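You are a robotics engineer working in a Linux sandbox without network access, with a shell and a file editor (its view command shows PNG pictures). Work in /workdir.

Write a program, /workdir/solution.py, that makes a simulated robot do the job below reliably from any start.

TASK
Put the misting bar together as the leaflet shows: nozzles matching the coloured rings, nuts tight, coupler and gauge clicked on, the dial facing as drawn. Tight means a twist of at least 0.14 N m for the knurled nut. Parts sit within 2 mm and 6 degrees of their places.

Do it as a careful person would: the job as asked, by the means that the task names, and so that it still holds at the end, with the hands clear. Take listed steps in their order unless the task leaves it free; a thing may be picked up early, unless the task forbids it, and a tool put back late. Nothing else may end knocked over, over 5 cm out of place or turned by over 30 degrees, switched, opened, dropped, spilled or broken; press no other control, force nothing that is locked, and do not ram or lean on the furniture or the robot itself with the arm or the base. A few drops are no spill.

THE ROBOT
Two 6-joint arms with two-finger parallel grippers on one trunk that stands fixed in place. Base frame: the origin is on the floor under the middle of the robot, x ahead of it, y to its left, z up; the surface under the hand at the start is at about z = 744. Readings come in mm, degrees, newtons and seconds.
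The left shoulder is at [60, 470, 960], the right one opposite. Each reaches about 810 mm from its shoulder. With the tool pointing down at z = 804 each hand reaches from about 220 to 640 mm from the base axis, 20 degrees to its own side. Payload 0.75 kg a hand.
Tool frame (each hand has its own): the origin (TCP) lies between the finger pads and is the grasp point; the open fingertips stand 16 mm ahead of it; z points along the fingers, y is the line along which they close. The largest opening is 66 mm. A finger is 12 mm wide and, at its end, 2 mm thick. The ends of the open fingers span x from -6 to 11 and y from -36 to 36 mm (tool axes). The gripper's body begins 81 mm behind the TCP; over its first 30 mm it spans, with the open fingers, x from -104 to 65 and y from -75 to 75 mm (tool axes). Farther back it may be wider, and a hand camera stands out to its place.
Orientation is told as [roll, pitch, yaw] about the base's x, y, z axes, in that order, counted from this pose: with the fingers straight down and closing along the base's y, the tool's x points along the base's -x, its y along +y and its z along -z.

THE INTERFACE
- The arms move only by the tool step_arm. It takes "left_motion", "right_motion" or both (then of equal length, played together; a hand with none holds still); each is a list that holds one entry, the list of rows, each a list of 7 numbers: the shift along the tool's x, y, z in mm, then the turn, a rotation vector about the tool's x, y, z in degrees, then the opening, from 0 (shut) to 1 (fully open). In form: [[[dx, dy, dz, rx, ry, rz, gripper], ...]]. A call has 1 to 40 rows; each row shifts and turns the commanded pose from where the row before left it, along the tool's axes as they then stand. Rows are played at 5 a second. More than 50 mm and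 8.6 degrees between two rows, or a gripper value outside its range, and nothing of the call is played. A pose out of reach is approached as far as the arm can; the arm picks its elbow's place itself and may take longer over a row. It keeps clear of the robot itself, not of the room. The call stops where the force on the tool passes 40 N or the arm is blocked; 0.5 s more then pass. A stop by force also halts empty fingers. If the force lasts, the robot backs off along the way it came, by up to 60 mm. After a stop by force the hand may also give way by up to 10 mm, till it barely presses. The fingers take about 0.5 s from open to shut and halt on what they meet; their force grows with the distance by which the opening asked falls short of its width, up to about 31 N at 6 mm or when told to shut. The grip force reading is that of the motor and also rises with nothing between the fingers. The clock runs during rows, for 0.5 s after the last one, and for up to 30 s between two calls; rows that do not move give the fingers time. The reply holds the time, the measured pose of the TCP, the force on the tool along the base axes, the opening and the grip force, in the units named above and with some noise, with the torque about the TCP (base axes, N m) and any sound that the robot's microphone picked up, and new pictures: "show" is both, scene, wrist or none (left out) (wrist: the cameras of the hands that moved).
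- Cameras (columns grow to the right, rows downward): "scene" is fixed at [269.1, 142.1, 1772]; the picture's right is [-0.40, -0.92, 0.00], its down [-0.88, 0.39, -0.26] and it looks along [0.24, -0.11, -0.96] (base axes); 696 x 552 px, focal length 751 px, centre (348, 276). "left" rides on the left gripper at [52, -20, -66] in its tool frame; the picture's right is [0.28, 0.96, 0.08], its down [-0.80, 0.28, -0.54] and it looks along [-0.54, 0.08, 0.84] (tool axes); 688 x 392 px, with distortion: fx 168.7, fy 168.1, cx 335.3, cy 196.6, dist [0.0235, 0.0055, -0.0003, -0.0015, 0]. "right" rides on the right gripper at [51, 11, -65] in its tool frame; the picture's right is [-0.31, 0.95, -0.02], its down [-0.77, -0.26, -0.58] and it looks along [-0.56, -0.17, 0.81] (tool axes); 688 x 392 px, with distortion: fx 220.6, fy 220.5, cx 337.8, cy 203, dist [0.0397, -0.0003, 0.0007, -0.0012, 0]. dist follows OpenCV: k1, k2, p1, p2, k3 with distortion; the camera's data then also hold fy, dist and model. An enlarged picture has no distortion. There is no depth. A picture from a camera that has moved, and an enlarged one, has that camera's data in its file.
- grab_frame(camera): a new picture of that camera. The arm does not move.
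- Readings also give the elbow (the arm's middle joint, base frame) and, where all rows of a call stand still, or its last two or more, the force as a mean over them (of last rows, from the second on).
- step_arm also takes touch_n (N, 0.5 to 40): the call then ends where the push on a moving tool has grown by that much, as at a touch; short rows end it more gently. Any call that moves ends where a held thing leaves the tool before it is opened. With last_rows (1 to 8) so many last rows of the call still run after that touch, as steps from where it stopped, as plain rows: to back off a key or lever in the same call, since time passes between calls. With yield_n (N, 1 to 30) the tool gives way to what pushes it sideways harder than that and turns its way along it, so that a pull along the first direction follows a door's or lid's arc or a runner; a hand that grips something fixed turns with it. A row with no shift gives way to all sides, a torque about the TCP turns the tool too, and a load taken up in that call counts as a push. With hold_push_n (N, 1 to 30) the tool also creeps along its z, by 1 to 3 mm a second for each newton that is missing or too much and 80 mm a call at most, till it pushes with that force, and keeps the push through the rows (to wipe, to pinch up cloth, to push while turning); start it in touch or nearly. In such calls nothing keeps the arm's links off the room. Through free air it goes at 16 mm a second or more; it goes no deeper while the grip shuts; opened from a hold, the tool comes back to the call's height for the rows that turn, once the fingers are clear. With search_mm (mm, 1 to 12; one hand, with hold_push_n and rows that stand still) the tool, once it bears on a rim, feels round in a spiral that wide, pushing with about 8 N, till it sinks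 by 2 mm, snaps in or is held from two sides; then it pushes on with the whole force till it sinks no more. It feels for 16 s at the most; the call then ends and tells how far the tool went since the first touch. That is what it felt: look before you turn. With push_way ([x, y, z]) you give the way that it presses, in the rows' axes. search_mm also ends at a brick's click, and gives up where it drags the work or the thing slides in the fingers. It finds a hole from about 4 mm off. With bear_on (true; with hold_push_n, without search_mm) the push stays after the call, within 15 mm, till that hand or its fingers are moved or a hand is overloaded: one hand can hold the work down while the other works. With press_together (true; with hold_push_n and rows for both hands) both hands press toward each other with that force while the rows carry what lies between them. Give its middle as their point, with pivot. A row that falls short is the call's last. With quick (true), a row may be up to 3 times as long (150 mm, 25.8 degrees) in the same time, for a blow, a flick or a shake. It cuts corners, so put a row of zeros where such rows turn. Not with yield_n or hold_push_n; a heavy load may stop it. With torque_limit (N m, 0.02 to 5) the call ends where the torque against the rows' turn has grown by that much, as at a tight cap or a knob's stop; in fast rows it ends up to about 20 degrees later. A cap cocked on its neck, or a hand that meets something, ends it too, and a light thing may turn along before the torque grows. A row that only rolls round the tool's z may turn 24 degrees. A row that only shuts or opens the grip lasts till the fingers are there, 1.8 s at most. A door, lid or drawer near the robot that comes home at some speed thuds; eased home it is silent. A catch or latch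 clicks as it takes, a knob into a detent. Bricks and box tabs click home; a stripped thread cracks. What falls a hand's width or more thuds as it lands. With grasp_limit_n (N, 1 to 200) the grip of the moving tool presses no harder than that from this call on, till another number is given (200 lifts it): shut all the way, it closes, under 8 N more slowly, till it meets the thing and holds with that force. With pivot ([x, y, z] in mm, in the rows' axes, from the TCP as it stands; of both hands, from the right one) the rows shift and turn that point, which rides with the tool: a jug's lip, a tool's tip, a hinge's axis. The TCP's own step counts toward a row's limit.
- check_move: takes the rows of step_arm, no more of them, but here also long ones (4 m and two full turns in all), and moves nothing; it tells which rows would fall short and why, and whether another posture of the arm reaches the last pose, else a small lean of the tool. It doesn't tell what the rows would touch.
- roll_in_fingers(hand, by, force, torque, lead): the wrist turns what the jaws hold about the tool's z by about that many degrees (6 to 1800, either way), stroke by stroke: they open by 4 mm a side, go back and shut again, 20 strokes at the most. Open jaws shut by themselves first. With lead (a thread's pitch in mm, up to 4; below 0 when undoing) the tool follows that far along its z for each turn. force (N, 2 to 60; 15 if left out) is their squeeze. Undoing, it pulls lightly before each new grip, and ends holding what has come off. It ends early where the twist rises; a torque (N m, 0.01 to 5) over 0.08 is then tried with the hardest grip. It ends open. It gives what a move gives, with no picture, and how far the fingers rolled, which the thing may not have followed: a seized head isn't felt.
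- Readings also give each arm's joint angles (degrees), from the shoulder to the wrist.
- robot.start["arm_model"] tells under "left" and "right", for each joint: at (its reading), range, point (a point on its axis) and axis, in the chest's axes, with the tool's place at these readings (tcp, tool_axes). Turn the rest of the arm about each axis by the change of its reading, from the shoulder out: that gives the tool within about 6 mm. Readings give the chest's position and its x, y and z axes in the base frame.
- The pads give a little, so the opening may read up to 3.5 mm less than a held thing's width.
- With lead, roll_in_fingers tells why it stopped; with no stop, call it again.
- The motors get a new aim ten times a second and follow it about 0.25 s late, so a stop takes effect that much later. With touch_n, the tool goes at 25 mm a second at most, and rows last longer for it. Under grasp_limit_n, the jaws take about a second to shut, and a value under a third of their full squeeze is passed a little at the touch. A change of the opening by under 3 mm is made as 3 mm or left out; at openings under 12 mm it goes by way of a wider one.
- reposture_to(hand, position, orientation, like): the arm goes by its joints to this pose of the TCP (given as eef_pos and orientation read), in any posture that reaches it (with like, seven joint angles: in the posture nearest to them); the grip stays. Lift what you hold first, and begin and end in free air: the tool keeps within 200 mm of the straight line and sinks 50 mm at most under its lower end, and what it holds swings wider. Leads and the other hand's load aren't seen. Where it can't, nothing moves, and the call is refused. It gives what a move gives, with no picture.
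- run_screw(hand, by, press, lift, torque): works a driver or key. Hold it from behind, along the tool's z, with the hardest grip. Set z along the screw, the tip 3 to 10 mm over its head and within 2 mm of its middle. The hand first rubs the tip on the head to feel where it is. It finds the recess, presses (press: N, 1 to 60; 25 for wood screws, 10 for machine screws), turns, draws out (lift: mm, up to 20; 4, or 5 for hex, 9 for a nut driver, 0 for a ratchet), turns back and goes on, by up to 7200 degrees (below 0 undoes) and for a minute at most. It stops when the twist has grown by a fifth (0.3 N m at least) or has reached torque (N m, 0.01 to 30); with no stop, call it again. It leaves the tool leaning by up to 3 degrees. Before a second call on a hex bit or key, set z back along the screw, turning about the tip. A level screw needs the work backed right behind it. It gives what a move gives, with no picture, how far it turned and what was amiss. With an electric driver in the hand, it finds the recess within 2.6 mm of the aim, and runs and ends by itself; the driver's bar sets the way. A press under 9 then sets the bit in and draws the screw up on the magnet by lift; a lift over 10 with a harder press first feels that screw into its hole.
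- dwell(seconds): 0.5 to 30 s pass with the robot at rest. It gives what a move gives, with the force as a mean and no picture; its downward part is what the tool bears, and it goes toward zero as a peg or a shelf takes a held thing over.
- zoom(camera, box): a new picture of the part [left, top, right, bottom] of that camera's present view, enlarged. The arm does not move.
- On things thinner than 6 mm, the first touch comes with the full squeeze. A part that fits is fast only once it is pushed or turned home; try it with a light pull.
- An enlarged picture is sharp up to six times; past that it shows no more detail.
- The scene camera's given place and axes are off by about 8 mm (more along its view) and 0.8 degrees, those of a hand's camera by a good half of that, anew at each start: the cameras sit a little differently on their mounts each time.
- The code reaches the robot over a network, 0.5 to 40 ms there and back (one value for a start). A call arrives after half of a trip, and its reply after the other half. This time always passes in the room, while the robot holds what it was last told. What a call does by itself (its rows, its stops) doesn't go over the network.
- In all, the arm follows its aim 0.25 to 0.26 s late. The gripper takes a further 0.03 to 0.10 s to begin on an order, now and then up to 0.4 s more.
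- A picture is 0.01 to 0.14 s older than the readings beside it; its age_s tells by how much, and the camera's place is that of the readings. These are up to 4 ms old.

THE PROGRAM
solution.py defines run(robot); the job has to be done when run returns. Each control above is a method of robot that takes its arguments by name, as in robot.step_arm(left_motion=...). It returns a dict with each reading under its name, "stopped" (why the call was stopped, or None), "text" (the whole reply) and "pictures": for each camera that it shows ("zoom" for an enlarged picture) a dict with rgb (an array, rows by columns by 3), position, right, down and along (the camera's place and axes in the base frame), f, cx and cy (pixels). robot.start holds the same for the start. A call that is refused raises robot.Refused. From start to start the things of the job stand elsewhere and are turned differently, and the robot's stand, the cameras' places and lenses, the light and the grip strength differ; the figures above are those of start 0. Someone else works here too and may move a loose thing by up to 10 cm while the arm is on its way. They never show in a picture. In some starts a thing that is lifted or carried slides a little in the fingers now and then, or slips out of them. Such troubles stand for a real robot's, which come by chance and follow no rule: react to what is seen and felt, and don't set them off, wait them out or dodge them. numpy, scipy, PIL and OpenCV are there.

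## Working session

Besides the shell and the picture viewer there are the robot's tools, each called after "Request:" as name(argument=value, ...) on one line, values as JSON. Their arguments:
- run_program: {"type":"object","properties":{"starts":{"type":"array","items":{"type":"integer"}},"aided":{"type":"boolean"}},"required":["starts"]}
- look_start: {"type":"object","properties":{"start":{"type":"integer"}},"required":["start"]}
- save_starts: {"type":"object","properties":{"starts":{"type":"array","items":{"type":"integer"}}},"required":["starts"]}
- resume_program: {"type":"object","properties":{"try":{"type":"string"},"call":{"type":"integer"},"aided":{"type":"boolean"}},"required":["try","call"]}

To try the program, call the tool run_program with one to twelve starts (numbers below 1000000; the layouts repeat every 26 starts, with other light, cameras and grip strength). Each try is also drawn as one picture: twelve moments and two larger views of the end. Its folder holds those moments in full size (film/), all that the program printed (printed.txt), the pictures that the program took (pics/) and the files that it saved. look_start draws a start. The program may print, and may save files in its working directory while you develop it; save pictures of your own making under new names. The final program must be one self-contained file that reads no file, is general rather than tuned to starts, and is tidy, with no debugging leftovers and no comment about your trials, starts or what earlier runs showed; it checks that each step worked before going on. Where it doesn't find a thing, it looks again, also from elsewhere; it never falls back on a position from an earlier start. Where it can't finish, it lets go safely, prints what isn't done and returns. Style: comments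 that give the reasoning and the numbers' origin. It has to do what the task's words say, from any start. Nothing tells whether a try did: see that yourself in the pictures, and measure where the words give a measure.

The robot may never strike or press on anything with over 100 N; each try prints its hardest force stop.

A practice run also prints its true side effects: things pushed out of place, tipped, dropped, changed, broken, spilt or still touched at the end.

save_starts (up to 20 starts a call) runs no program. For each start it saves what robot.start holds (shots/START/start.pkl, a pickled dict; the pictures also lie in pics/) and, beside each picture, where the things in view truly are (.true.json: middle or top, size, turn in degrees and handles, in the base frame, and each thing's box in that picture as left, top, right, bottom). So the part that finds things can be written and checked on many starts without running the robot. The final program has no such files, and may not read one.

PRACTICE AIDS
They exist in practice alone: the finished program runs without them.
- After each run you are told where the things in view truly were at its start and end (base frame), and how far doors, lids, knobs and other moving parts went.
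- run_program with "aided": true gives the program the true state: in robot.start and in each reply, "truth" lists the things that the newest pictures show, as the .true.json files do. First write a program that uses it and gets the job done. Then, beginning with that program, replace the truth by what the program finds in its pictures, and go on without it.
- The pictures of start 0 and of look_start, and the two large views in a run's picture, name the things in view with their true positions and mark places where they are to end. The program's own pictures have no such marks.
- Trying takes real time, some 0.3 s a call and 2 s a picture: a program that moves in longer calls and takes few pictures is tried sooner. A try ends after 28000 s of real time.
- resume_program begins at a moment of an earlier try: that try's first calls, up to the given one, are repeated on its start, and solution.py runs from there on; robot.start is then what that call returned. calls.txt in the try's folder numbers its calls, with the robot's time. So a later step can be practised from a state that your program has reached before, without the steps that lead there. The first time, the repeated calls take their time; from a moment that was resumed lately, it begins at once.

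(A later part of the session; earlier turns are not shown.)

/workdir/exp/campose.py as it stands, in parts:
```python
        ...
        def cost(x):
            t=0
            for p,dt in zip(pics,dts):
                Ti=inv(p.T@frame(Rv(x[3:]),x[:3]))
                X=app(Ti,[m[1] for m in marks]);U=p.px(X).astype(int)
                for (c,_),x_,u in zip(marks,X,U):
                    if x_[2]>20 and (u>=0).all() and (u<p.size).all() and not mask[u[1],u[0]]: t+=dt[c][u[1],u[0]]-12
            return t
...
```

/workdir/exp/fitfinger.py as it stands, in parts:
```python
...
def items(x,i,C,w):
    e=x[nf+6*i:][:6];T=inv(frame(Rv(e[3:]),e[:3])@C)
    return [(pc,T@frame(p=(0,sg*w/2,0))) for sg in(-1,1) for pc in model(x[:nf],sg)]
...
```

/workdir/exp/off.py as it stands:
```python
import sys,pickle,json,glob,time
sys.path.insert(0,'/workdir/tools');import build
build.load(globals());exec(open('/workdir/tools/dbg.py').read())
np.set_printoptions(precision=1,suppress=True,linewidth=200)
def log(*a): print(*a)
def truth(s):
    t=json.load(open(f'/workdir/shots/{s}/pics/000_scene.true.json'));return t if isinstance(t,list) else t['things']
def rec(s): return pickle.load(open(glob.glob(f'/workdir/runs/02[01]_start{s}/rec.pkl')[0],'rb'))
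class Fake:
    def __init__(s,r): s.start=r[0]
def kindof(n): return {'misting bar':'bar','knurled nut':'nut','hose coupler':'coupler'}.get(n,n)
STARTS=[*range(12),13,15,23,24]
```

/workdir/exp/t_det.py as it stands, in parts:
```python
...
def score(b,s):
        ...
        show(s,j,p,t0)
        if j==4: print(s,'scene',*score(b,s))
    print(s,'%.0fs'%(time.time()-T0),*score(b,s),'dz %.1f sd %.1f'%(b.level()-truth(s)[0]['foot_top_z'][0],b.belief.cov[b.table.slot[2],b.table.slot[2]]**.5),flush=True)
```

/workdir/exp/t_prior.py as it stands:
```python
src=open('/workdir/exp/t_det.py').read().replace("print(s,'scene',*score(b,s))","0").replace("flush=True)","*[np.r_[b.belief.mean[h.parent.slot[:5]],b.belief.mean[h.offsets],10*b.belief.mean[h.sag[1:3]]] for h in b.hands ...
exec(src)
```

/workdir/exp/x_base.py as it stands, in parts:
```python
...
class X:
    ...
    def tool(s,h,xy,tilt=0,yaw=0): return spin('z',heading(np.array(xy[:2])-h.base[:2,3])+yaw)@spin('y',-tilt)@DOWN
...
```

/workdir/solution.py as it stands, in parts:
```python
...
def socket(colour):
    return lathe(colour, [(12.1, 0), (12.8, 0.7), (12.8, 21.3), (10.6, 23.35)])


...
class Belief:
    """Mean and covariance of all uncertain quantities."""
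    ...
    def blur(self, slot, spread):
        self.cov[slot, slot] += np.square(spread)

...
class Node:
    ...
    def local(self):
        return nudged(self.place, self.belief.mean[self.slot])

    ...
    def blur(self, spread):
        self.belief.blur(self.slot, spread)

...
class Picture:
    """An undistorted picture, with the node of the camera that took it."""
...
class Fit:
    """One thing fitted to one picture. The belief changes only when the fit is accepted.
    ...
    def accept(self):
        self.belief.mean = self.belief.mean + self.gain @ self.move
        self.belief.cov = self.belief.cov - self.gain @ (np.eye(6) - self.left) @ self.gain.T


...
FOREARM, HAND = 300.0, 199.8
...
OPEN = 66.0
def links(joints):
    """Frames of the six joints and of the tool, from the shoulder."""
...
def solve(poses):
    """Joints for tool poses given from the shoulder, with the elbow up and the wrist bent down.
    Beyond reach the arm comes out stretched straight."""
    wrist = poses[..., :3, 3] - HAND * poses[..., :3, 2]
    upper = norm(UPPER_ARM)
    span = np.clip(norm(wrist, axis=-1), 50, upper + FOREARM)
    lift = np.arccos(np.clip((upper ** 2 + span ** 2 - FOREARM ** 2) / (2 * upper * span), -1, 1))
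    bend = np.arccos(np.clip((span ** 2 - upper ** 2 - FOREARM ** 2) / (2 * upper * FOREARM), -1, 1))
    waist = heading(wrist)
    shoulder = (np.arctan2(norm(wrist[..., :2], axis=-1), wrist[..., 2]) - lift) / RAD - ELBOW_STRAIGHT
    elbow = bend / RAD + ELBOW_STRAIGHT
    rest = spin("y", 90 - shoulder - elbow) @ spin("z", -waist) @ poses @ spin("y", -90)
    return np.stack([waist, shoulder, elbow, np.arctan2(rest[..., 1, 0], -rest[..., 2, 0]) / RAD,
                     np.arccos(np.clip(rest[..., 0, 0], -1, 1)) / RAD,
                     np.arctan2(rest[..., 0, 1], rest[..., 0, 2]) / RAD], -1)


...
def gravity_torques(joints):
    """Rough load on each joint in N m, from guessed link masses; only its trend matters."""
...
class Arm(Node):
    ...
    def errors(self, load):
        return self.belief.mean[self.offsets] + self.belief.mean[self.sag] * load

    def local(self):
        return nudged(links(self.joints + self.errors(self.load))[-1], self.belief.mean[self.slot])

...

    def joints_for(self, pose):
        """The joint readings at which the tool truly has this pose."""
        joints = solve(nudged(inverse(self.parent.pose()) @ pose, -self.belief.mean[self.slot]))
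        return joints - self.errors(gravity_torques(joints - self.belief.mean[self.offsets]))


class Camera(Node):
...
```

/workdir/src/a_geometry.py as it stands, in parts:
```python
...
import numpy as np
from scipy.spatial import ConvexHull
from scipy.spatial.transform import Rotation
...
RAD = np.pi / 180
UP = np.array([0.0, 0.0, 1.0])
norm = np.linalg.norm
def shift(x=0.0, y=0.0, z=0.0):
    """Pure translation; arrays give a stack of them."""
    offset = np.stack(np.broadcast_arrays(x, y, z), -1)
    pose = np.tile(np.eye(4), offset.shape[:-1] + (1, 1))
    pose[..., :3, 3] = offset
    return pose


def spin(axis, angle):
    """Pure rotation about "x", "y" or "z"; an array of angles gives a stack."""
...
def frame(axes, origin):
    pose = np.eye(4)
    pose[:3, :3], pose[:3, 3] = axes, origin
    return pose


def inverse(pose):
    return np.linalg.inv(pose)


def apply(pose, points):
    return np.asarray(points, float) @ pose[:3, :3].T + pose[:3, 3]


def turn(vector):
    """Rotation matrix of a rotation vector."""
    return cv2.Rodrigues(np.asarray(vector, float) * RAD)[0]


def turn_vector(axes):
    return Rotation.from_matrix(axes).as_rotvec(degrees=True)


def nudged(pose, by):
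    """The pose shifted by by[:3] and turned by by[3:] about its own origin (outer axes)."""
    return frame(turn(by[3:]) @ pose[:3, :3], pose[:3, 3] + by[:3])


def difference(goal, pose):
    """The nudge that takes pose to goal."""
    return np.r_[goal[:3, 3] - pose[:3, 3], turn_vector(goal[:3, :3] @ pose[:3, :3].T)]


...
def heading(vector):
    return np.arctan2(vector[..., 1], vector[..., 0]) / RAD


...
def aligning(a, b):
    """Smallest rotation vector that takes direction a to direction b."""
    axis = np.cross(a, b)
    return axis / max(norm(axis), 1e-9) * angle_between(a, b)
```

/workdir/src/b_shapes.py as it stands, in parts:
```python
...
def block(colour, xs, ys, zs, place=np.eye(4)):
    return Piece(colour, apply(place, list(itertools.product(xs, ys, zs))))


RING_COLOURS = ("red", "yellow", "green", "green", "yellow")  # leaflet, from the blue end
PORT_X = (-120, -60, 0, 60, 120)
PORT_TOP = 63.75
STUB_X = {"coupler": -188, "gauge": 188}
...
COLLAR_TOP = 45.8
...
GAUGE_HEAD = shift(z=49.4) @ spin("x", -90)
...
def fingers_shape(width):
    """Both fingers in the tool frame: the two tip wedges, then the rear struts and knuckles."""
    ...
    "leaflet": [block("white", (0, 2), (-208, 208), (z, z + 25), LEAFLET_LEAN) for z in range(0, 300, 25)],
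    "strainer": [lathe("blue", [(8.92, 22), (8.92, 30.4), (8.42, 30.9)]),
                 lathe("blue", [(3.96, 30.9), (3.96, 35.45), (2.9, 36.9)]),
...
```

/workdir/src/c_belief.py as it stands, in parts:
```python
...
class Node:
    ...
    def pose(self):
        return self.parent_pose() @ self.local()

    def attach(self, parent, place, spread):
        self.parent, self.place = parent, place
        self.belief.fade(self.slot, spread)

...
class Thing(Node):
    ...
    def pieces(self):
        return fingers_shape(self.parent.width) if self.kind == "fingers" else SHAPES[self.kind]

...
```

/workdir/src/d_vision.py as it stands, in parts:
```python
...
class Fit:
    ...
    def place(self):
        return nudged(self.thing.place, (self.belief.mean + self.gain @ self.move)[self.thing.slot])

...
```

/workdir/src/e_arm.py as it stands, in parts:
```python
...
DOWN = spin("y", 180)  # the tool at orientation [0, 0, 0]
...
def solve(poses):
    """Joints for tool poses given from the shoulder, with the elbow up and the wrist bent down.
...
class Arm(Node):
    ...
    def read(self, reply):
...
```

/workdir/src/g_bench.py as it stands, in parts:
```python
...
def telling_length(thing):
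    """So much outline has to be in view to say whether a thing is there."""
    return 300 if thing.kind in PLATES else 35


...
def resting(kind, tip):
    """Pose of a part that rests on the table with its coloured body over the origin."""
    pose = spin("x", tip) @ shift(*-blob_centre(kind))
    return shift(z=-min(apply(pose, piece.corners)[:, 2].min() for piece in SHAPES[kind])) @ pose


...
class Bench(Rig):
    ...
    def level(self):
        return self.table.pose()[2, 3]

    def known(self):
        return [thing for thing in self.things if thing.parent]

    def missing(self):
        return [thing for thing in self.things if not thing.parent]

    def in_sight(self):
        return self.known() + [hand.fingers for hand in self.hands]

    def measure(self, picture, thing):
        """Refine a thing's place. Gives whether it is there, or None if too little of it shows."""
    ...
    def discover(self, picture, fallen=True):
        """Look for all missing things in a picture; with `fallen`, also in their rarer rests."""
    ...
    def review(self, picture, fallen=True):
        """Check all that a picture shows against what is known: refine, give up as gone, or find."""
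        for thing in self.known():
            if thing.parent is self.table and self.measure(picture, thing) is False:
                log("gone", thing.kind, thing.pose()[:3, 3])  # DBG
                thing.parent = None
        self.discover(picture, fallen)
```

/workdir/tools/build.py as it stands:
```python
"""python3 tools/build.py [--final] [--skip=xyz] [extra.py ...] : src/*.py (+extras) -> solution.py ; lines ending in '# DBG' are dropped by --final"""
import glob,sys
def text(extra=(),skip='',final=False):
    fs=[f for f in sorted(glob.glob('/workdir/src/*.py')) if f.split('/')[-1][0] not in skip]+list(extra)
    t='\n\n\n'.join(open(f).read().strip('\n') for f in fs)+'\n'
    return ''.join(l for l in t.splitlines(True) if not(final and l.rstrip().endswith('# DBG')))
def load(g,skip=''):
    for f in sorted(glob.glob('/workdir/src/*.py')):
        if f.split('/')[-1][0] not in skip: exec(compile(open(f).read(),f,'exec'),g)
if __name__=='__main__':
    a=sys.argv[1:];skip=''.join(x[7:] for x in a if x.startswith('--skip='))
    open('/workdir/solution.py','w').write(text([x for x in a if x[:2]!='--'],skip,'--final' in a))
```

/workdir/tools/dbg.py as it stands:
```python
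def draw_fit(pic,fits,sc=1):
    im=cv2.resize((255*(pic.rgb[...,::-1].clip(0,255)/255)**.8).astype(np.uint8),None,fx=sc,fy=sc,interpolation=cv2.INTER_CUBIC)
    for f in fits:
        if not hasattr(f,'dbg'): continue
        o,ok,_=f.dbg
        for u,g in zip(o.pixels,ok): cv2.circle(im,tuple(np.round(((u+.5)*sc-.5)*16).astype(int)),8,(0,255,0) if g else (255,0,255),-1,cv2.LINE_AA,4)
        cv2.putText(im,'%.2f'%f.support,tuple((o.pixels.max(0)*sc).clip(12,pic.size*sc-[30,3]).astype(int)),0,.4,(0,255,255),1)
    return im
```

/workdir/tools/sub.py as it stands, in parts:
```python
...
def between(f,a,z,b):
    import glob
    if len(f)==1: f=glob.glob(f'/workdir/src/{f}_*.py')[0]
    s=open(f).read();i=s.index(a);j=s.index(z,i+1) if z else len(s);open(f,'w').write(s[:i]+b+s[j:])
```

```bash
cd /workdir && cat > src/h_plan.py <<'E'
# ----------------------------------------------------------------------------------------------
# Planning. Pointing straight down, a hand reaches only 600 mm from its shoulder; much of the work
# lies farther out and needs a leaning tool. Every tool pose gets a cost for its lean, for joints
# near their limits and for closeness to other things; the cost is infinite where it won't do.
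# ----------------------------------------------------------------------------------------------

PAD = np.array([3, 0, 10.7])  # middle of the largest circle in a fingertip's face
MOST_LEAN = 58  # beyond this the hand's camera hangs lower than the fingertips
RELAY_COST = 5  # of setting a part down on the way and taking it anew

# The joints' ranges, less room for corrections. Elbow and wrist are kept from going straight.
JOINT_LOW, JOINT_HIGH = np.array([(-110, -90, 28, -150, 12, -169), (110, 69, 160, 150, 120, 169)])
JOINT_COMFORT = (20, 6, 20, 50, 25, 30)

# For round parts: the height on the part down to which the fingertips go, and its width there.
HOLDS = {"strainer": (22.7, 17.8), "nut": (2.5, 31.6), "coupler": (6, 25.6), **dict.fromkeys(NOZZLES, (3.9, 13.5))}
PLAY = 14  # by so much the fingers open wider than a part


@functools.cache
def grasps(kind):
    """Tool poses in the part's frame, and the part's width between the fingers for each."""
    if kind == "gauge":  # by the head: across its rim, away from the stem, or across its faces
        leans = spin("y", np.arange(0, 360, 10))
        rim = GAUGE_HEAD @ spin("z", [s * a for a in range(50, 131, 20) for s in (1, -1)])
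        faces = shift(*GAUGE_HEAD[:3, 3]) @ spin("z", (0, 180))
        poses = (np.r_[rim, faces][:, None] @ leans).reshape(-1, 4, 4)
        widths = np.repeat([38.8] * len(rim) + [19.2] * len(faces), len(leans))
    else:
        leans = np.arange(-120, 121, 5)
        floor, width = HOLDS[kind]
        tip = np.interp(np.abs(leans), (0, 25, 60, 90), (5.5, 7.6, 7.6, 5))  # lowest corner, from PAD
        poses, widths = shift(z=floor + tip) @ spin("y", leans), np.full(len(leans), width)
    return poses @ DOWN @ shift(*-PAD), widths


def alike(kind):
    """The turns that leave a part looking the same."""
    return spin("z", [0] if kind == "gauge" else np.arange(0, 360, 10))


def off_table(poses, width, level):
    """The tool poses, raised by up to 3 mm where the fingertips would touch the table."""
    tips = np.array([(x, side * (width / 2 + 1.6), 16.2, 1) for x in (-1.7, 8.3) for side in (-1, 1)])
    return shift(z=np.clip(level + 1.2 - (poses[..., 2, :] @ tips.T).min(-1), 0, 3)) @ poses


def surface(pieces, spacing):
    """Points spread over the faces of some pieces."""
    shares = np.array([(a, b, 24 - a - b) for a in range(25) for b in range(25 - a)]) / 24
    points = np.concatenate([piece.corners for piece in pieces] + [
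        (shares @ piece.corners[ConvexHull(piece.corners).simplices]).reshape(-1, 3) for piece in pieces])
    return points[np.unique(np.floor(points / spacing), axis=0, return_index=True)[1]]


@functools.cache
def hand_points(hand, width):
    """The outside of a hand: fingers, camera, rail, motor housing and wrist."""
    fingers = fingers_shape(width)
    camera = block("black", (-12, 15), (-16, 16), (-28, 0), shift(*hand.camera.place[:3, 3]))
    body = [block("black", (-37, 35), (-77, 77), (-100, -69)), block("black", (-119, -35), (-27, 27), (-137, -91)),
            block("black", (-38, 38), (-38, 38), (-240, -100))]
    return np.r_[surface(fingers[:2], 7), surface(fingers[2:] + [camera], 13), surface(body, 22)]


class Terrain:
    """Height map of all that a hand has to keep clear of, grown by a few margins."""

    CELL, CORNER, SIZE = 1.5, np.array([50, -1000]), (700, 1340)
    MARGINS = {1.5: np.inf, 3: 3, 6: 1, 10.5: 0.4}  # cost of coming nearer than so many mm

    def __init__(self, level, things):
        self.level = level
        self.heights = np.full(self.SIZE, level, np.float32)
        self.heights[:self.cells((180, 0))[0]] = 835  # the plate that carries the arms
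        solids = [apply(thing.pose(), piece.corners) for thing in things for piece in thing.pieces]
        for corners in sorted(solids, key=lambda solid: solid[:, 2].max()):
            plan = cv2.convexHull(self.cells(corners)[:, ::-1].copy())
            cv2.fillConvexPoly(self.heights, plan, float(corners[:, 2].max()))
        self.grown = []
        for margin in self.MARGINS:
            disc = cv2.getStructuringElement(cv2.MORPH_ELLIPSE, (2 * round(margin / self.CELL) + 1,) * 2)
            grown = cv2.dilate(self.heights, disc)
            self.grown.append((grown + margin * (grown > level + 1)).ravel())

    def cells(self, points):
        cells = (np.asarray(points)[..., :2] - self.CORNER) / self.CELL + 0.5
        return cells.clip(0, np.subtract(self.SIZE, 1)).astype(np.int32)

    def crowding(self, poses, points):
        """For each pose, the cost of how near the points that ride on it come to anything."""
        world = points @ poses[:, :3, :3].swapaxes(1, 2) + poses[:, None, :3, 3]
        cells = self.cells(world)
        cells = cells[..., 0] * self.SIZE[1] + cells[..., 1]
        touches = [(world[..., 2] < grown[cells]).any(1) for grown in self.grown]
        return np.select(touches, list(self.MARGINS.values()))

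    def room(self, points):
        """Distance from each point on the table to the nearest thing."""
        room = cv2.distanceTransform((self.heights < self.level + 1).astype(np.uint8), cv2.DIST_L2, 5)
        return room[tuple(self.cells(points).T)] * self.CELL


def strain(hand, poses):
    joints = solve(inverse(hand.parent.pose()) @ poses) - hand.belief.mean[hand.offsets]
    margins = np.minimum(joints - JOINT_LOW, JOINT_HIGH - joints) / JOINT_COMFORT
    return np.where(margins < 0, np.inf, np.maximum(1 - margins, 0) ** 2).sum(-1)


def pose_costs(hand, poses, width, terrain):
    """Cost of each of a stack of tool poses, with the fingers open this wide."""
    lean = np.arccos(np.clip(-poses[..., 2, 2], -1, 1)) / RAD
    skew = np.arcsin(np.clip(poses[..., 2, 1], -1, 1)) / RAD  # one finger lower than the other
    costs = np.where((lean < MOST_LEAN) & (np.abs(skew) < 42), (lean / 45) ** 2 + (skew / 25) ** 2, np.inf)
    good = np.isfinite(costs)
    costs[good] += strain(hand, poses[good])
    good = np.isfinite(costs)
    costs[good] += terrain.crowding(poses[good], hand_points(hand, width))
    return costs


class Reach:
    """For a part at one place: the cheapest tool pose for each hand and grasp, and its cost."""

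    def __init__(self, hands, kind, place, terrain):
        self.place = place
        holds, widths = grasps(kind)
        poses = place @ alike(kind)[:, None] @ holds
        costs = np.zeros((len(hands),) + poses.shape[:2])
        for width in set(widths):
            same = widths == width
            poses[:, same] = off_table(poses[:, same], width + PLAY, terrain.level)
            for number, hand in enumerate(hands):
                costs[number][:, same] = pose_costs(hand, poses[:, same], width + PLAY, terrain)
        self.costs, self.poses = costs.min(1), poses[costs.argmin(1), np.arange(len(holds))]


def first_leg(start, goal, relays):
    """Cheapest way for a part between two Reaches, by way of up to three of the relays. Gives the
    whole cost, and for its first leg the numbers of the hand and the grasp and where it ends."""
    stops = [goal] + relays
    costs = np.array([stop.costs for stop in stops])
    onward = np.r_[0, np.full(len(relays), np.inf)][:, None, None]
    for _ in range(3):
        onward[1:] = RELAY_COST + (costs[1:] + (costs + onward).min(0)).min((1, 2), keepdims=True)
    total = start.costs + costs + onward
    stop, hand, grasp = np.unravel_index(total.argmin(), total.shape)
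    return total.min(), hand, grasp, stops[stop]
E
cat >> src/b_shapes.py <<'E'

# Where the parts belong, as heights of their lower ends on the bar. A nut first rests on its port.
SEAT_HEIGHT = {"strainer": 41.75, "nozzle": 72.65, "nut": PORT_TOP, "coupler": COLLAR_TOP, "gauge": COLLAR_TOP}
E
cat > exp/t_dump.py <<'E'
src=open('/workdir/exp/t_det.py').read().replace("print(s,'scene',*score(b,s))","0")+"    pickle.dump([(t.kind,t.pose()) for t in b.things]+[b.level()],open(f'/workdir/exp/lay{s}.pkl','wb'))\n"
exec(src)
E
export OMP_NUM_THREADS=1; (python3 exp/t_dump.py 0 1 2 3 4 5 6 7 & python3 exp/t_dump.py 8 9 10 11 13 15 23 24; wait) >/dev/null
cat > exp/t_plan.py <<'E'
exec(open('/workdir/exp/off.py').read())
def load(s,cls=None):
    b=(cls or Bench)(Fake(rec(s)));L=pickle.load(open(f'/workdir/exp/lay{s}.pkl','rb'));T=truth(s)[0];z=T['foot_top_z'][0];b.table.place=shift(z=z)
    fix=shift(*T['centre'][:2])@shift(*-L[0][1][:3,3])
    for t,(k,P) in zip(b.things,L): t.attach(b.table,fix@P,(1,1,0,0,0,1))
    return b
if __name__=='__main__' and 'LIB' not in globals():
  for s in [int(a) for a in sys.argv[1:]] or STARTS:
    b=load(s);t0=time.time();out=[];ter=Terrain(b.level(),b.things);n=0
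    G={}
    for p in b.parts:
        k=p.kind.split()[-1];R=Reach(b.hands,p.kind,p.pose(),Terrain(b.level(),[t for t in b.things if t is not p]))
        xs=[STUB_X[k]] if k in STUB_X else [x for x,c in zip(PORT_X,RING_COLOURS) if k!='nozzle' or c in p.kind]
        for x in xs:
            if (p.kind,x) not in G: G[p.kind,x]=Reach(b.hands,p.kind,b.bar.pose()@shift(x,0,SEAT_HEIGHT[k]+4),ter)
        p.c=[min(first_leg(R,G[p.kind,x],[])[0],20) for x in xs]
        if R.costs.min()>2.5: out.append('%s(%d,%d)%.1f'%(k[:3],*p.pose()[:2,3],R.costs.min()))
    from scipy.optimize import linear_sum_assignment as lsa
    res=[]
    for k in dict.fromkeys(PARTS):
        C=np.array([p.c for p in b.parts if p.kind==k]);res.append(k[:2]+' '+' '.join('%.0f'%c if c<20 else 'X' for c in C[lsa(C)]))
    print(s,'%.0fs'%(time.time()-t0),' | '.join(res),out)
E
python3 exp/t_plan.py
```

```text
0 2s ga X | co X | re 0 | ye 0 0 | gr 0 1 | st 1 1 1 3 1 | nu 0 0 1 1 0 []
1 1s ga X | co X | re 1 | ye 0 0 | gr 0 0 | st 2 1 1 1 1 | nu 0 2 0 1 0 []
2 1s ga X | co X | re 0 | ye 0 0 | gr 1 0 | st 4 1 1 1 1 | nu 1 0 0 0 0 []
3 1s ga 5 | co X | re X | ye 0 0 | gr 0 0 | st 1 1 1 1 1 | nu 0 0 0 0 1 []
4 1s ga X | co X | re 2 | ye 0 0 | gr 1 0 | st 1 1 1 2 1 | nu 1 0 0 1 1 ['gau(642,73)inf']
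5 1s ga X | co X | re 0 | ye 0 0 | gr 1 0 | st 1 1 1 1 1 | nu 0 0 0 0 0 []
6 1s ga 3 | co X | re 2 | ye 0 0 | gr 0 1 | st 1 1 1 1 2 | nu 0 0 0 0 1 []
7 1s ga X | co X | re X | ye 0 0 | gr 0 1 | st 1 1 1 1 1 | nu 0 0 0 0 0 []
8 1s ga X | co X | re X | ye 0 2 | gr 1 0 | st 1 1 1 2 1 | nu 1 X 0 0 0 ['nut(628,14)inf']
9 1s ga X | co X | re 0 | ye 0 0 | gr 0 1 | st 3 1 1 1 1 | nu 2 1 2 0 1 ['gau(631,-38)inf']
10 1s ga X | co X | re 0 | ye 0 1 | gr 0 0 | st 1 1 1 1 1 | nu 0 0 1 0 1 []
11 1s ga 6 | co X | re 1 | ye 0 0 | gr 0 0 | st 1 1 1 2 3 | nu 0 0 0 0 1 []
13 1s ga X | co X | re 4 | ye 0 0 | gr 0 1 | st 1 1 1 1 1 | nu 1 0 0 1 0 []
15 1s ga X | co 4 | re 1 | ye X 1 | gr 0 0 | st 1 1 1 2 2 | nu 0 0 0 2 4 []
23 2s ga X | co 3 | re 0 | ye 0 0 | gr 0 0 | st 1 1 1 1 1 | nu 0 0 0 0 X ['nut(702,19)inf']
24 1s ga X | co 4 | re 1 | ye X 1 | gr 0 0 | st 1 1 1 1 2 | nu 3 X 0 0 0 []
```

```bash
cd /workdir && cat > exp/t_far.py <<'E'
LIB=1;exec(open('/workdir/exp/t_plan.py').read())
ims=[]
for s,k,xy in((4,'gauge',(642,73)),(8,'nut',(628,14)),(9,'gauge',(631,-38)),(23,'nut',(702,19))):
    b=load(s);p=min(b.parts,key=lambda t:norm(t.pose()[:2,3]-xy));c=apply(p.pose(),(0,0,49.4*(k=='gauge')))
    print(s,c,[int(norm((c-h.base[:3,3])[:2])) for h in b.hands],'empty',Reach(b.hands,k,p.pose(),Terrain(b.level(),[])).costs.min(1),'no bar',Reach(b.hands,k,p.pose(),Terrain(b.level(),[t for t in b.things[1:] if t is not p])).costs.min(1))
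    T=Terrain(b.level(),b.things);ims.append(((T.heights-T.level).clip(0,100)**.5*25).astype(np.uint8)[500:60:-1,1100:350:-1])
cv2.imwrite('/workdir/v/a.png',np.vstack([np.hstack(ims[:2]),np.hstack(ims[2:])]))
E
python3 exp/t_far.py
```

```text
4 [617.3  31.2 745.1] [709, 749] empty [inf inf] no bar [inf inf]
8 [628.1  14.6 736. ] [728, 746] empty [2.7 inf] no bar [2.7 inf]
9 [605.5   3.1 759.2] [718, 722] empty [1.7 inf] no bar [3.1 inf]
23 [702.4  19.8 748. ] [784, 807] empty [inf inf] no bar [inf inf]
```

View /workdir/v/a.png

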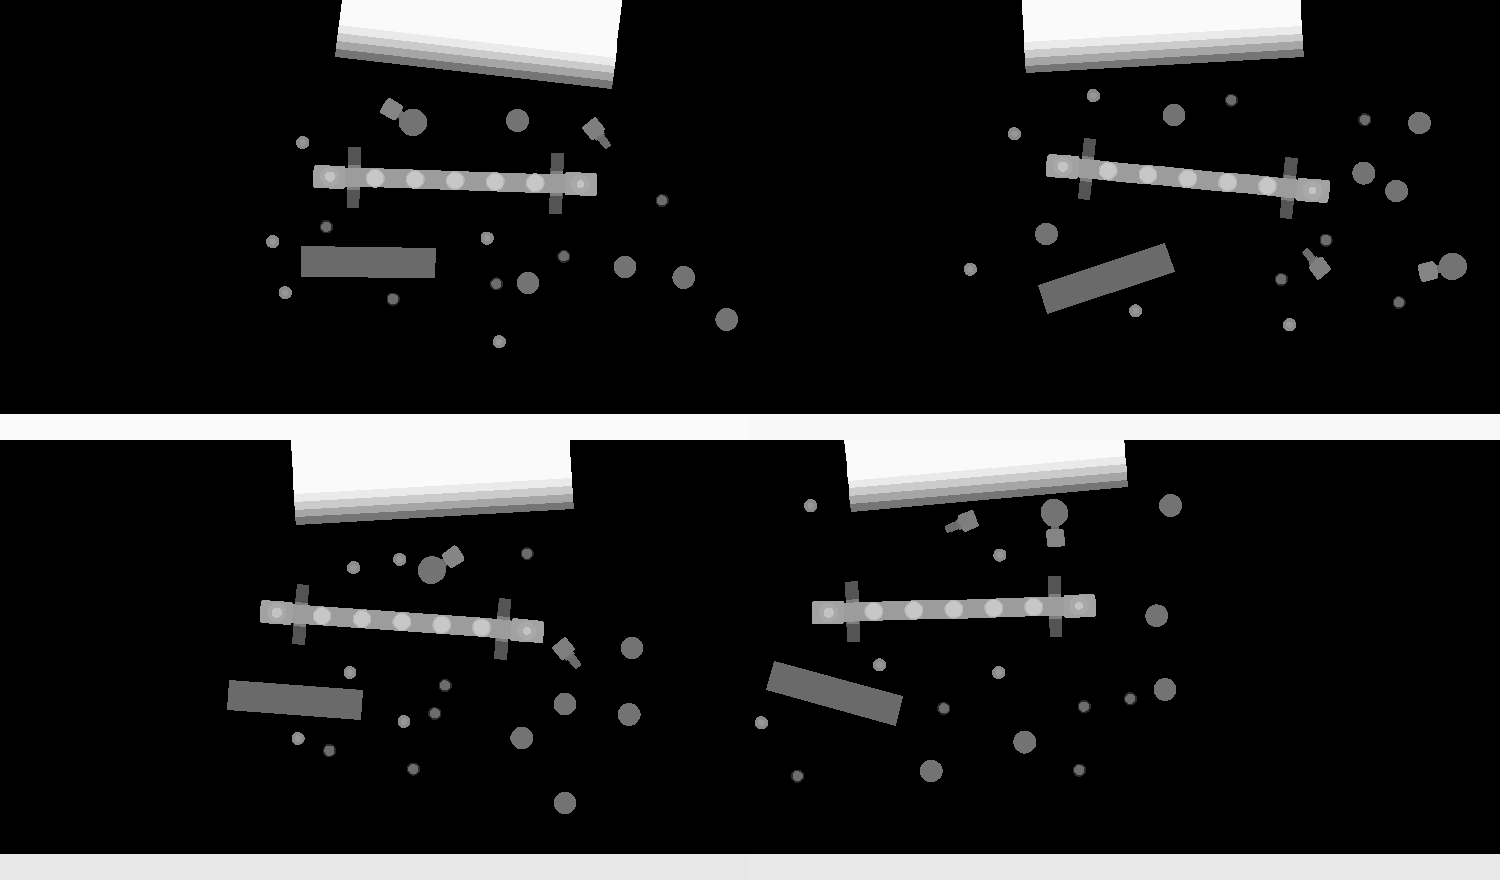

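```bash
cd /workdir
python3 - <<'E'
import sys;sys.path.insert(0,'tools');from sub import *
between('h','    if kind == "gauge":  # by the head','    else:\n        leans = np.arange(-120','''    if kind == "gauge":
        def family(places, turns, leans):
            return (places @ spin("z", turns)[:, None] @ spin("y", leans)).reshape(-1, 4, 4)

        # Across the head's rim (away from the stem), across its faces, or across the socket.
        families = [family(GAUGE_HEAD, np.r_[50:131:20, -130:-49:20], np.r_[0:360:10]),
                    family(shift(*GAUGE_HEAD[:3, 3]), (0, 180), np.r_[-50:51:10]),
                    family(shift(z=11), np.r_[0:360:15], np.r_[75:150:10, -145:-74:10])]
        poses, widths = np.concatenate(families), np.repeat((38.8, 19.2, 25.6), [len(f) for f in families])
''')
sub('e','''    Beyond reach the arm comes out stretched straight."""''','''    Beyond reach the arm comes out almost straight."""''')
sub('e','50, upper + FOREARM)','50, upper + FOREARM - 3)')
sub('e','''    def joints_for(self, pose):
        """The joint readings at which the tool truly has this pose."""
        joints = solve(nudged(inverse(self.parent.pose()) @ pose, -self.belief.mean[self.slot]))
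        return joints - self.errors(gravity_torques(joints - self.belief.mean[self.offsets]))''','''    def reading_for(self, pose):
        """The reading at which the tool truly has this pose."""
        joints = solve(nudged(inverse(self.parent.pose()) @ pose, -self.belief.mean[self.slot]))
        return self.base @ links(joints - self.errors(gravity_torques(joints - self.belief.mean[self.offsets])))[-1]''')
E
cat > src/f_motion.py <<'E'
class Blocked(Exception):
    """A move that should have been free was stopped."""


def eased(count):
    """Shares of a way, row by row, that start and end slowly."""
    return (1 - np.cos(np.linspace(0, np.pi, int(count) + 2)[1:])) / 2


def line(start, by, pace=12):
    """Poses along a straight nudge, about `pace` mm apart."""
    by = np.pad(np.asarray(by, float), (0, 6 - len(by)))
    return [nudged(start, by * share) for share in eased(max(norm(by[:3]) / pace, norm(by[3:]) / 4))]


class Hand(Arm):
    """An arm that can be moved. The robot never tells the pose it is commanded to, and rows count
    from that pose, so `aim` keeps track of it."""

    RANGE = np.array([(-174, -103, 3, -174, 3, -174), (174, 69.8, 177, 174, 125, 174)])

    def __init__(self, rig, side):
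        super().__init__(rig.belief, side, rig.robot.start)
        self.rig = rig
        self.aim = self.reading.copy()
        self.opening = OPEN

    def joints_at(self, aims):
        return solve(inverse(self.base) @ aims)

    def swing(self, start, end, pace=1.0):
        """Aims that lead from one to another with all joints turning evenly."""
        start, end = self.joints_at(start), self.joints_at(end)
        poses = links(np.linspace(start, end, 21))[-1]
        steps = np.array([difference(b, a) for a, b in zip(poses, poses[1:])])
        rows = 20 * max(norm(steps[:, :3], axis=1).max() / 30, norm(steps[:, 3:], axis=1).max() / 5.2)
        return list(self.base @ links(start + np.outer(eased(rows / pace + 1), end - start))[-1])

    def row_to(self, pose):
        # The robot rounds rows to 0.1 mm and 0.01 degrees.
        step = inverse(self.aim) @ pose
        move, twist = step[:3, 3].round(1), turn_vector(step[:3, :3]).round(2)
        self.aim = self.aim @ frame(turn(twist), move)
        return [*move.tolist(), *twist.tolist(), min(float(self.opening) / OPEN, 1.0)]

    def play(self, aims, **options):
        """Go through the aims, a row each, kept within the joints' ranges and a row's limits."""
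        rows = []
        for aim in self.base @ links(self.joints_at(np.array(aims)).clip(*self.RANGE))[-1]:
            start, by = self.aim, difference(aim, self.aim)
            count = int(max(norm(by[:3]) / 49, norm(by[3:]) / 8.4)) + 1
            rows += [self.row_to(nudged(start, by * (k + 1) / count)) for k in range(count)]
        for first in range(0, len(rows), 40):
            reply = self.rig.call("step_arm", **{self.side + "_motion": [rows[first:first + 40]]}, **options)
            if reply["stopped"] or "out of reach" in reply["text"]:
                self.aim = self.reading.copy()
                raise Blocked(reply["stopped"] or "a pose was out of reach")
        return reply

    def nudge(self, by, pace=12):
        return self.play(line(self.aim, by, pace))

    def grip(self, opening):
        self.opening = opening
        return self.play([self.aim] * 2)

    def correction(self, goal):
        """The nudge that should bring the tool to a true pose, given the joints' friction: the waist
        only starts once its aim leads by about 0.12 degrees, and the arm sinks only once its aim
        is below it. Small turns are left out, as they shake the wrist."""
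        by = difference(goal, self.pose())
        by[3:] *= norm(by[3:]) > 1.2
        lead = self.aim[:3, 3] - self.reading[:3, 3]
        swing = np.cross(UP, self.reading[:3, 3] - self.base[:3, 3])
        across = swing / norm(swing) * np.sign(by[:3] @ swing)
        if by[:3] @ across > 0.4:
            by[:3] += across * max(0, 0.12 * RAD * norm(swing) - lead @ across)
        if by[2] < -1:
            by[2] -= max(0, lead[2])
        return by

    def land(self, goal, tolerance, above=1.2):
        """Come down on a true pose in shrinking steps. Always sinking keeps the friction on one side."""
        for _ in range(7):
            error = difference(goal, self.pose())
            log("  land", self.side, error, (self.aim - self.reading)[:3, 3], self.force)  # DBG
            if norm(error[:2]) < tolerance and error[2] > -above:
                break
            rest = -error[2] * (0.35 if error[2] < -5 else error[2] > 0)
            self.nudge(self.correction(shift(z=rest) @ goal), pace=6)


class Rig:
    def __init__(self, robot):
        self.robot, self.belief = robot, Belief()
        self.hands = [Hand(self, side) for side in ("left", "right")]
        self.scene = Camera(self.belief, "scene", None, robot.start, np.eye(4), (8, 8, 10, 0.7, 0.7, 0.7))

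    def call(self, control, **arguments):
        reply = getattr(self.robot, control)(**arguments)
        note_call(self, control, reply)  # DBG
        if "left_eef_pos" in reply:
            for hand in self.hands:
                hand.read(reply)
        return reply

    def picture(self, camera, points=None):
        """The camera's whole view, or as much of it as shows the points, enlarged."""
        if points is None:
            return Picture(self.call("grab_frame", camera=camera.name)["pictures"][camera.name], camera)
        lens = camera.lens
        size = np.array(lens["rgb"].shape[1::-1])
        seen = apply(inverse(camera.pose()), points)
        pixels = seen[:, :2] / np.maximum(seen[:, 2:], 1) * lens["f"] + (lens["cx"], lens["cy"])
        low, high = pixels.min(0).clip(0, size), pixels.max(0).clip(0, size)
        half = size / 2 * np.clip(((high - low + 16) / size).max(), 1 / 6, 1)  # sharp up to six times
        middle = ((low + high) / 2).clip(half, size - half)
        box = np.r_[middle - half, middle + half].round().tolist()
        return Picture(self.call("zoom", camera=camera.name, box=box)["pictures"]["zoom"], camera)
E
cat > src/i_handling.py <<'E'
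# ----------------------------------------------------------------------------------------------
# Handling: going somewhere, looking round, taking a part and putting it down.
# ----------------------------------------------------------------------------------------------

HOVER = 35  # height from which a hand looks before it goes down
SLIDE = (2.5, 0.2, 2.5, 1, 7, 1)  # how a part can shift between the flat pads, in the tool's axes


def round_about(point, radius):
    return point + radius * np.r_[np.eye(3), -np.eye(3)]


class Handler(Bench):
    def terrain(self, *without):
        """The obstacles, leaving out the given things and whatever a hand holds."""
        return Terrain(self.level(), [t for t in self.known() if t not in without and t.parent not in self.hands])

    def travel(self, hand, goal, park_other=True):
        """Go up, across and down to a true pose, no higher than the things on the way ask for."""
        if park_other:
            self.park(self.hands[hand is self.hands[0]])
        terrain, end = self.terrain(), hand.reading_for(goal)
        held = [apply(part.local(), surface(part.pieces, 6)) for part in self.parts if part.parent is hand]
        points = np.concatenate([hand_points(hand, round(max(hand.width, hand.opening), -1))] + held)
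        to_true = inverse(end) @ goal
        for top in max(hand.reading[2, 3], end[2, 3]) + np.arange(0, 260, 15):
            rise, fall = (shift(z=max(top - pose[2, 3], 0)) @ pose for pose in (hand.aim, end))
            # A moving arm hangs up to 15 mm below its aim.
            if not terrain.crowding(shift(z=-15) @ hand.swing(rise, fall, 0.25) @ to_true, points).any():
                break
        hand.play(line(hand.aim, difference(rise, hand.aim), 20) + hand.swing(rise, fall)
                  + line(fall, difference(end, fall), 20))

    def park(self, hand):
        """Draw a hand back to above its own side of the table."""
        place = hand.base @ shift(200, 0, 90) @ DOWN
        if norm(hand.pose()[:3, 3] - place[:3, 3]) > 40:
            self.travel(hand, place, park_other=False)

    def look_down_on(self, hand, point, height, bearing=0, fallen=True):
        """Review the table from above a point, with the camera facing about this way from the arm."""
        point = np.r_[point[:2], self.level()]
        turns = np.arange(-90, 91, 15)
        facing = spin("z", heading(point - hand.base[:3, 3]) + turns)[:, None]
        poses = shift(*point) @ facing @ spin("y", np.arange(-50, 21, 10)) @ DOWN @ shift(z=-height)
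        costs = pose_costs(hand, shift(z=-30) @ poses, OPEN, self.terrain()) + ((turns[:, None] - bearing) / 45) ** 2
        costs += strain(hand, poses) + np.where(self.leaflet.parent or poses[..., 0, 3] < 480, 0, np.inf)
        if np.isfinite(costs.min()):
            hand.opening = OPEN
            self.travel(hand, poses.reshape(-1, 4, 4)[costs.argmin()])
            self.review(self.picture(hand.camera), fallen)

    def scan(self, fallen=True):
        """Look for missing things with the scene camera, at need in enlarged parts."""
        patches = [round_about((x, y, self.level()), 230) for x in (380, 640) for y in (0, -380, 380)]
        for points in [None] + patches:
            if self.missing():
                self.discover(self.picture(self.scene, points), fallen)

    def survey(self):
        """First look round. Several views with each hand also tell how its arm truly stands."""
        for hand in self.hands:
            self.park(hand)
        self.scan(fallen=False)
        for hand in self.hands:
            side = np.sign(hand.base[1, 3])
            middle = self.bar.pose()[1, 3] if self.bar.parent else 0
            for x, y, bearing in ((400, np.clip(middle * side + 60, 60, 300), 50), (330, 150, -40), (450, 330, 0)):
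                self.look_down_on(hand, (x, y * side), 200, bearing * side, fallen=False)
            for opening in (40, OPEN):
                hand.grip(opening)
                tips = apply(hand.pose(), [(0, -45, 16), (0, 45, 16), (0, 0, -20), (10, 0, 30)])
                self.measure(self.picture(hand.camera, tips), hand.fingers)

    def search(self, near=()):
        """Look from more and more places until nothing is missing."""
        self.scan()
        for point in [*near] + [(x, y) for y in (150, -150, 450, -450) for x in (340, 600)]:
            for hand in sorted(self.hands, key=lambda h: abs(h.base[1, 3] - point[1])):
                if self.missing():
                    self.look_down_on(hand, point, 190)

    def close_up(self, hand, part):
        return self.picture(hand.camera, np.r_[part.corners(), round_about(part.corners().mean(0), 32)])

    def take(self, hand, part, pose, width):
        """Take a part with the planned tool pose. Gives False if the plan has to be made anew."""
        planned = part.pose()
        hand.opening = width + PLAY
        self.travel(hand, shift(z=HOVER) @ pose)
        self.review(self.picture(hand.camera))
        if part.parent:
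            picture = self.close_up(hand, part)
            if self.measure(picture, part, 0.65) is False:
                part.parent = None
                self.discover(picture)
        if not part.parent or norm(difference(part.pose(), planned)) > 12:
            return False
        hand.land(off_table(part.pose() @ inverse(planned) @ pose, hand.opening, self.level()), 1.0)
        hand.grip(0)
        log("took", part.kind, hand.width, width)  # DBG
        if not -5 < hand.width - width < 2:  # the pads give by up to 3.5 mm
            self.let_go(hand, width)
            part.parent = None
            return False
        held = inverse(hand.pose()) @ part.pose()
        centre = apply(held @ inverse(planned) @ pose, PAD)
        part.attach(hand, shift(y=-centre[1]) @ held, (0.8, 0.4, 0.8, 1.5, 2, 1.5))
        hand.nudge(UP * (HOVER + 15))
        return True

    def let_go(self, hand, width):
        hand.grip(width + PLAY)
        hand.nudge(UP * (HOVER + 15))

    def check_hold(self, hand, part):
        """Measure how the part sits in the fingers, allowing for a slide if it isn't as it was."""
        picture = self.close_up(hand, part)
        if not self.measure(picture, part, 0.8):
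            part.blur(SLIDE)
            self.measure(picture, part)
        return picture

    def tool_for(self, hand, part, place):
        """The tool pose that gives the held part this place; a round part may have any heading."""
        now = part.pose()
        if part.kind != "gauge":
            place = frame(turn(aligning(now[:3, 2], place[:3, 2])) @ now[:3, :3], place[:3, 3])
        return place @ inverse(part.local())

    def sink(self, hand, goal):
        """Go down to a true pose until something bears the hand. Gives the height left over."""
        stalled = 0
        while stalled < 8:
            height = hand.pose()[2, 3] - goal[2, 3]
            if height < 0.5:
                break
            by = hand.correction(shift(z=max(height - 5, -1.5)) @ goal) * (0.6, 0.6, 1, 0, 0, 0)
            hand.nudge(by, pace=3)
            sunk = goal[2, 3] + height - hand.pose()[2, 3]
            stalled = stalled - by[2] if sunk < 0.7 else 0
            log("  sink", difference(hand.pose(), goal), (hand.aim - hand.reading)[:3, 3], hand.force)  # DBG
        return hand.pose()[2, 3] - goal[2, 3]

    def set_down(self, hand, part, pose, place, width):
        """Put the held part on the table."""
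        self.travel(hand, shift(z=HOVER) @ pose)
        self.review(self.picture(hand.camera))
        self.check_hold(hand, part)
        goal = off_table(self.tool_for(hand, part, place), width, self.level())
        hand.land(shift(z=4) @ goal, 5, 3)
        self.sink(hand, goal)
        x, y, _ = part.pose()[:3, 3] - place[:3, 3]
        self.let_go(hand, width)
        lies = place[2, 2] < 0.9
        part.attach(self.table, shift(x, y, -self.level()) @ place, (2, 2, 0.5 * lies, 2 * lies, 2 * lies, 5))
        self.review(self.picture(hand.camera))
E
python3 - <<'E'
import sys;sys.path.insert(0,'tools');from sub import *
between('g','    def measure','    def suppose','''    def measure(self, picture, thing, support=0.55):
        """Refine a thing's place. Gives whether it is there, or None if the picture doesn't tell."""
        fit = Fit(picture, thing, self.in_sight())
        note_fit(picture, fit)  # DBG
        if fit.length > 20 and fit.support > support:
            if thing not in (self.leaflet, self.rack):  # these are drawn too roughly to learn from
                fit.accept()
            return True
        return False if fit.length > telling_length(thing) and fit.support < support - 0.15 else None

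''')
E
cat > src/j_job.py <<'E'
# ----------------------------------------------------------------------------------------------
# The job.
# ----------------------------------------------------------------------------------------------

# How far above its seat a part's lower end first meets what it goes on.
ENTRY = {"strainer": 22, "nozzle": 6, "nut": 28, "coupler": 16, "gauge": 16}


class Unfinished(Exception):
    """A step can't be done."""


class Seat:
    """One place on the bar that is to get a part."""

    def __init__(self, kind, x):
        self.kind, self.x, self.part = kind, x, None
        self.step = kind.split()[-1]
        self.place = shift(x, 0, SEAT_HEIGHT[self.step])


class Job(Handler):
    def __init__(self, robot):
        super().__init__(robot)
        self.seats = [Seat(kind, x) for kinds in (["strainer"] * 5, NOZZLES, ["nut"] * 5) for kind, x in zip(kinds, PORT_X)]
        self.seats += [Seat(kind, x) for kind, x in STUB_X.items()]
        self.table_outline = None

    def stack(self, seat):
        return [other.part for other in self.seats if other.x == seat.x and other.part]

    def reach_part(self, part):
        return Reach(self.hands, part.kind, part.pose(), self.terrain(part))

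    def reach_seat(self, seat):
        # The fingertips end just above the port, nearer than the terrain's margins allow.
        place = self.bar.pose() @ shift(z=5 * (seat.step == "strainer")) @ seat.place
        return Reach(self.hands, seat.kind, place, self.terrain(*self.stack(seat)))

    def relays(self, part):
        """Places at which a part can be set down on its way: roomy spots among the other things."""
        terrain = self.terrain(part)
        spots = np.array([spot for spot in itertools.product(*(np.arange(*r, 15.0) for r in WORK_AREA))
                          if cv2.pointPolygonTest(self.table_outline, spot, False) > 0])
        spans = np.array([norm(spots - hand.base[:2, 3], axis=1) for hand in self.hands])
        room = terrain.room(spots)
        merit = np.minimum(room, 75) - 0.25 * np.maximum(spans.max(0) - 570, 0) - np.maximum(spans.min(0) - 580, 0)
        tips = {0, min(RESTS[part.kind], key=lambda tip: norm(spin("x", tip)[2, 1:3] - part.pose()[2, 1:3]))}
        relays = []
        for _ in range(8):
            best = merit.argmax()
            merit[norm(spots - spots[best], axis=1) < 70] = -np.inf
            for tip in tips:
                if room[best] > (28 if tip == 0 else 65 if part.kind == "gauge" else 42):
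                    headings = np.arange(0, 360, 45) if tip or part.kind == "gauge" else [0]
                    places = shift(*spots[best], self.level()) @ spin("z", headings) @ resting(part.kind, tip)
                    relays += [Reach(self.hands, part.kind, place, terrain) for place in places]
        return relays

    def insert(self, hand, part, seat, pose, width):
        """Lower the held part into its seat and let go of it."""
        entry = ENTRY[seat.step]
        self.travel(hand, shift(z=entry + 22) @ pose)
        for _ in range(4):
            self.bar.blur((0.5, 0.5, 0, 0, 0, 0.2))
            self.review(self.picture(hand.camera))
            self.measure(self.check_hold(hand, part), self.bar)
            goal = self.tool_for(hand, part, self.bar.pose() @ seat.place)
            hand.land(shift(z=entry + 4) @ goal, 0.8, 3)
            left = self.sink(hand, goal)
            log("inserted", seat.kind, seat.x, left)  # DBG
            if left < 3:
                break
            hand.nudge(UP * (entry + 35 - left))
        self.let_go(hand, width)
        part.attach(self.bar, seat.place, (0.6, 0.6, 0.3, 1.5, 1.5, 0))
        seat.part = part
        log("seated", self.measure(self.close_up(hand, part), part), difference(part.local(), seat.place))  # DBG

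    def fill(self, step):
        """Bring a part to each seat of one of the leaflet's steps, the easiest first."""
        for _ in range(30):
            seats = [seat for seat in self.seats if seat.step == step and not seat.part]
            if not seats:
                return
            self.search()
            parts = [p for p in self.parts if p.parent is self.table and p.kind in {seat.kind for seat in seats}]
            starts, goals = [self.reach_part(p) for p in parts], [self.reach_seat(seat) for seat in seats]
            costs = np.array([[min(first_leg(start, goal, [])[0], start.costs.min() + goal.costs.min() + RELAY_COST, 50)
                               + 1000 * (part.kind != seat.kind) for seat, goal in zip(seats, goals)] for part, start in zip(parts, starts)])
            for p, s in sorted(zip(*linear_sum_assignment(costs)), key=lambda pair: costs[pair]):
                leg = first_leg(starts[p], goals[s], [])
                if leg[0] > costs[p, s] + 1:
                    leg = first_leg(starts[p], goals[s], self.relays(parts[p]))
                if np.isfinite(leg[0]):
                    break
            else:
                raise Unfinished(f"no way was found to bring a {step} to the bar")
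            cost, number, grasp, stop = leg
            hand, part, width = self.hands[number], parts[p], grasps(parts[p].kind)[1][grasp]
            log("LEG", part.kind, part.pose()[:2, 3], hand.side, "cost %.1f" % cost, "to", seats[s].x if stop is goals[s] else stop.place[:3, 3], "lean", np.degrees(np.arccos(-np.array([starts[p].poses[number, grasp, 2, 2], stop.poses[number, grasp, 2, 2]]).clip(-1, 1))))  # DBG
            if self.take(hand, part, starts[p].poses[number, grasp], width):
                if stop is goals[s]:
                    self.insert(hand, part, seats[s], stop.poses[number, grasp], width)
                else:
                    self.set_down(hand, part, stop.poses[number, grasp], stop.place, width)

    def prepare(self):
        self.survey()
        self.search()
        self.table_outline = cv2.convexHull(np.array([t.pose()[:2, 3] for t in self.known()], np.float32))
E
sed -i 's/^from scipy.spatial import ConvexHull/from scipy.optimize import linear_sum_assignment\n&/' src/a_geometry.py
cat > tools/hooks.py <<'E'
import pickle,time,sys,types,traceback
np.set_printoptions(precision=1,suppress=True,linewidth=220)
_L=open('log.txt','w');NC=[0];_F=[];LAST=[None]
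def flush():
    if _F:
        fs=_F[:];_F.clear();p=fs[0][0]
        print(NC[0],'  see',p.camera.name,' '.join('%s%s%.2f/%d'%('+'*bool(t),f.thing.kind[:3],f.support,f.length) for _,f,t in fs if f.length>5),file=_L)
        cv2.imwrite(f'd{NC[0]:04d}.jpg',draw_fit(p,[f for _,f,t in fs]))
def log(*a): flush();print(NC[0],*[('%.2f'%x if isinstance(x,float) else x) for x in a],file=_L,flush=True)
def note_fit(p,f,tag=''): _F.append((p,f,tag))
def note_call(rig,c,r):
    flush();NC[0]+=1;LAST[0]=r
    ex=' | '.join(l for l in r['text'].split('\n') if l.strip() and not l.startswith(('left','right','chest','time_s')))
    if c not in('zoom','grab_frame') and (r['stopped'] or ex): log('TEXT',c,ex[:400])
def _mod():
    m=sys.modules.setdefault(Rig.__module__,types.ModuleType(Rig.__module__));m.__dict__.update({k:v for k,v in globals().items() if isinstance(v,type)})
def save(j,name):
    r=j.robot;j.robot=None;_mod();pickle.dump((j,NC[0]),open(name+'.pkl','wb'));j.robot=r;log('SAVED',name)
def restore(robot,path):
    _mod();j,NC[0]=pickle.load(open(path,'rb'));j.robot=robot;return j
E
cat > exp/x3.py <<'E'
def run(robot):
    j=Job(robot);j.prepare();save(j,'prep')
    for s in('strainer','nozzle','nut'): j.fill(s);save(j,s)
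    for h in j.hands: j.park(h)
E
cat > b.sh <<'E'
cd /workdir; python3 tools/build.py tools/dbg.py tools/hooks.py "$@" && python3 -m py_compile solution.py
E
bash b.sh exp/x3.py
```

```text
(no output)
```

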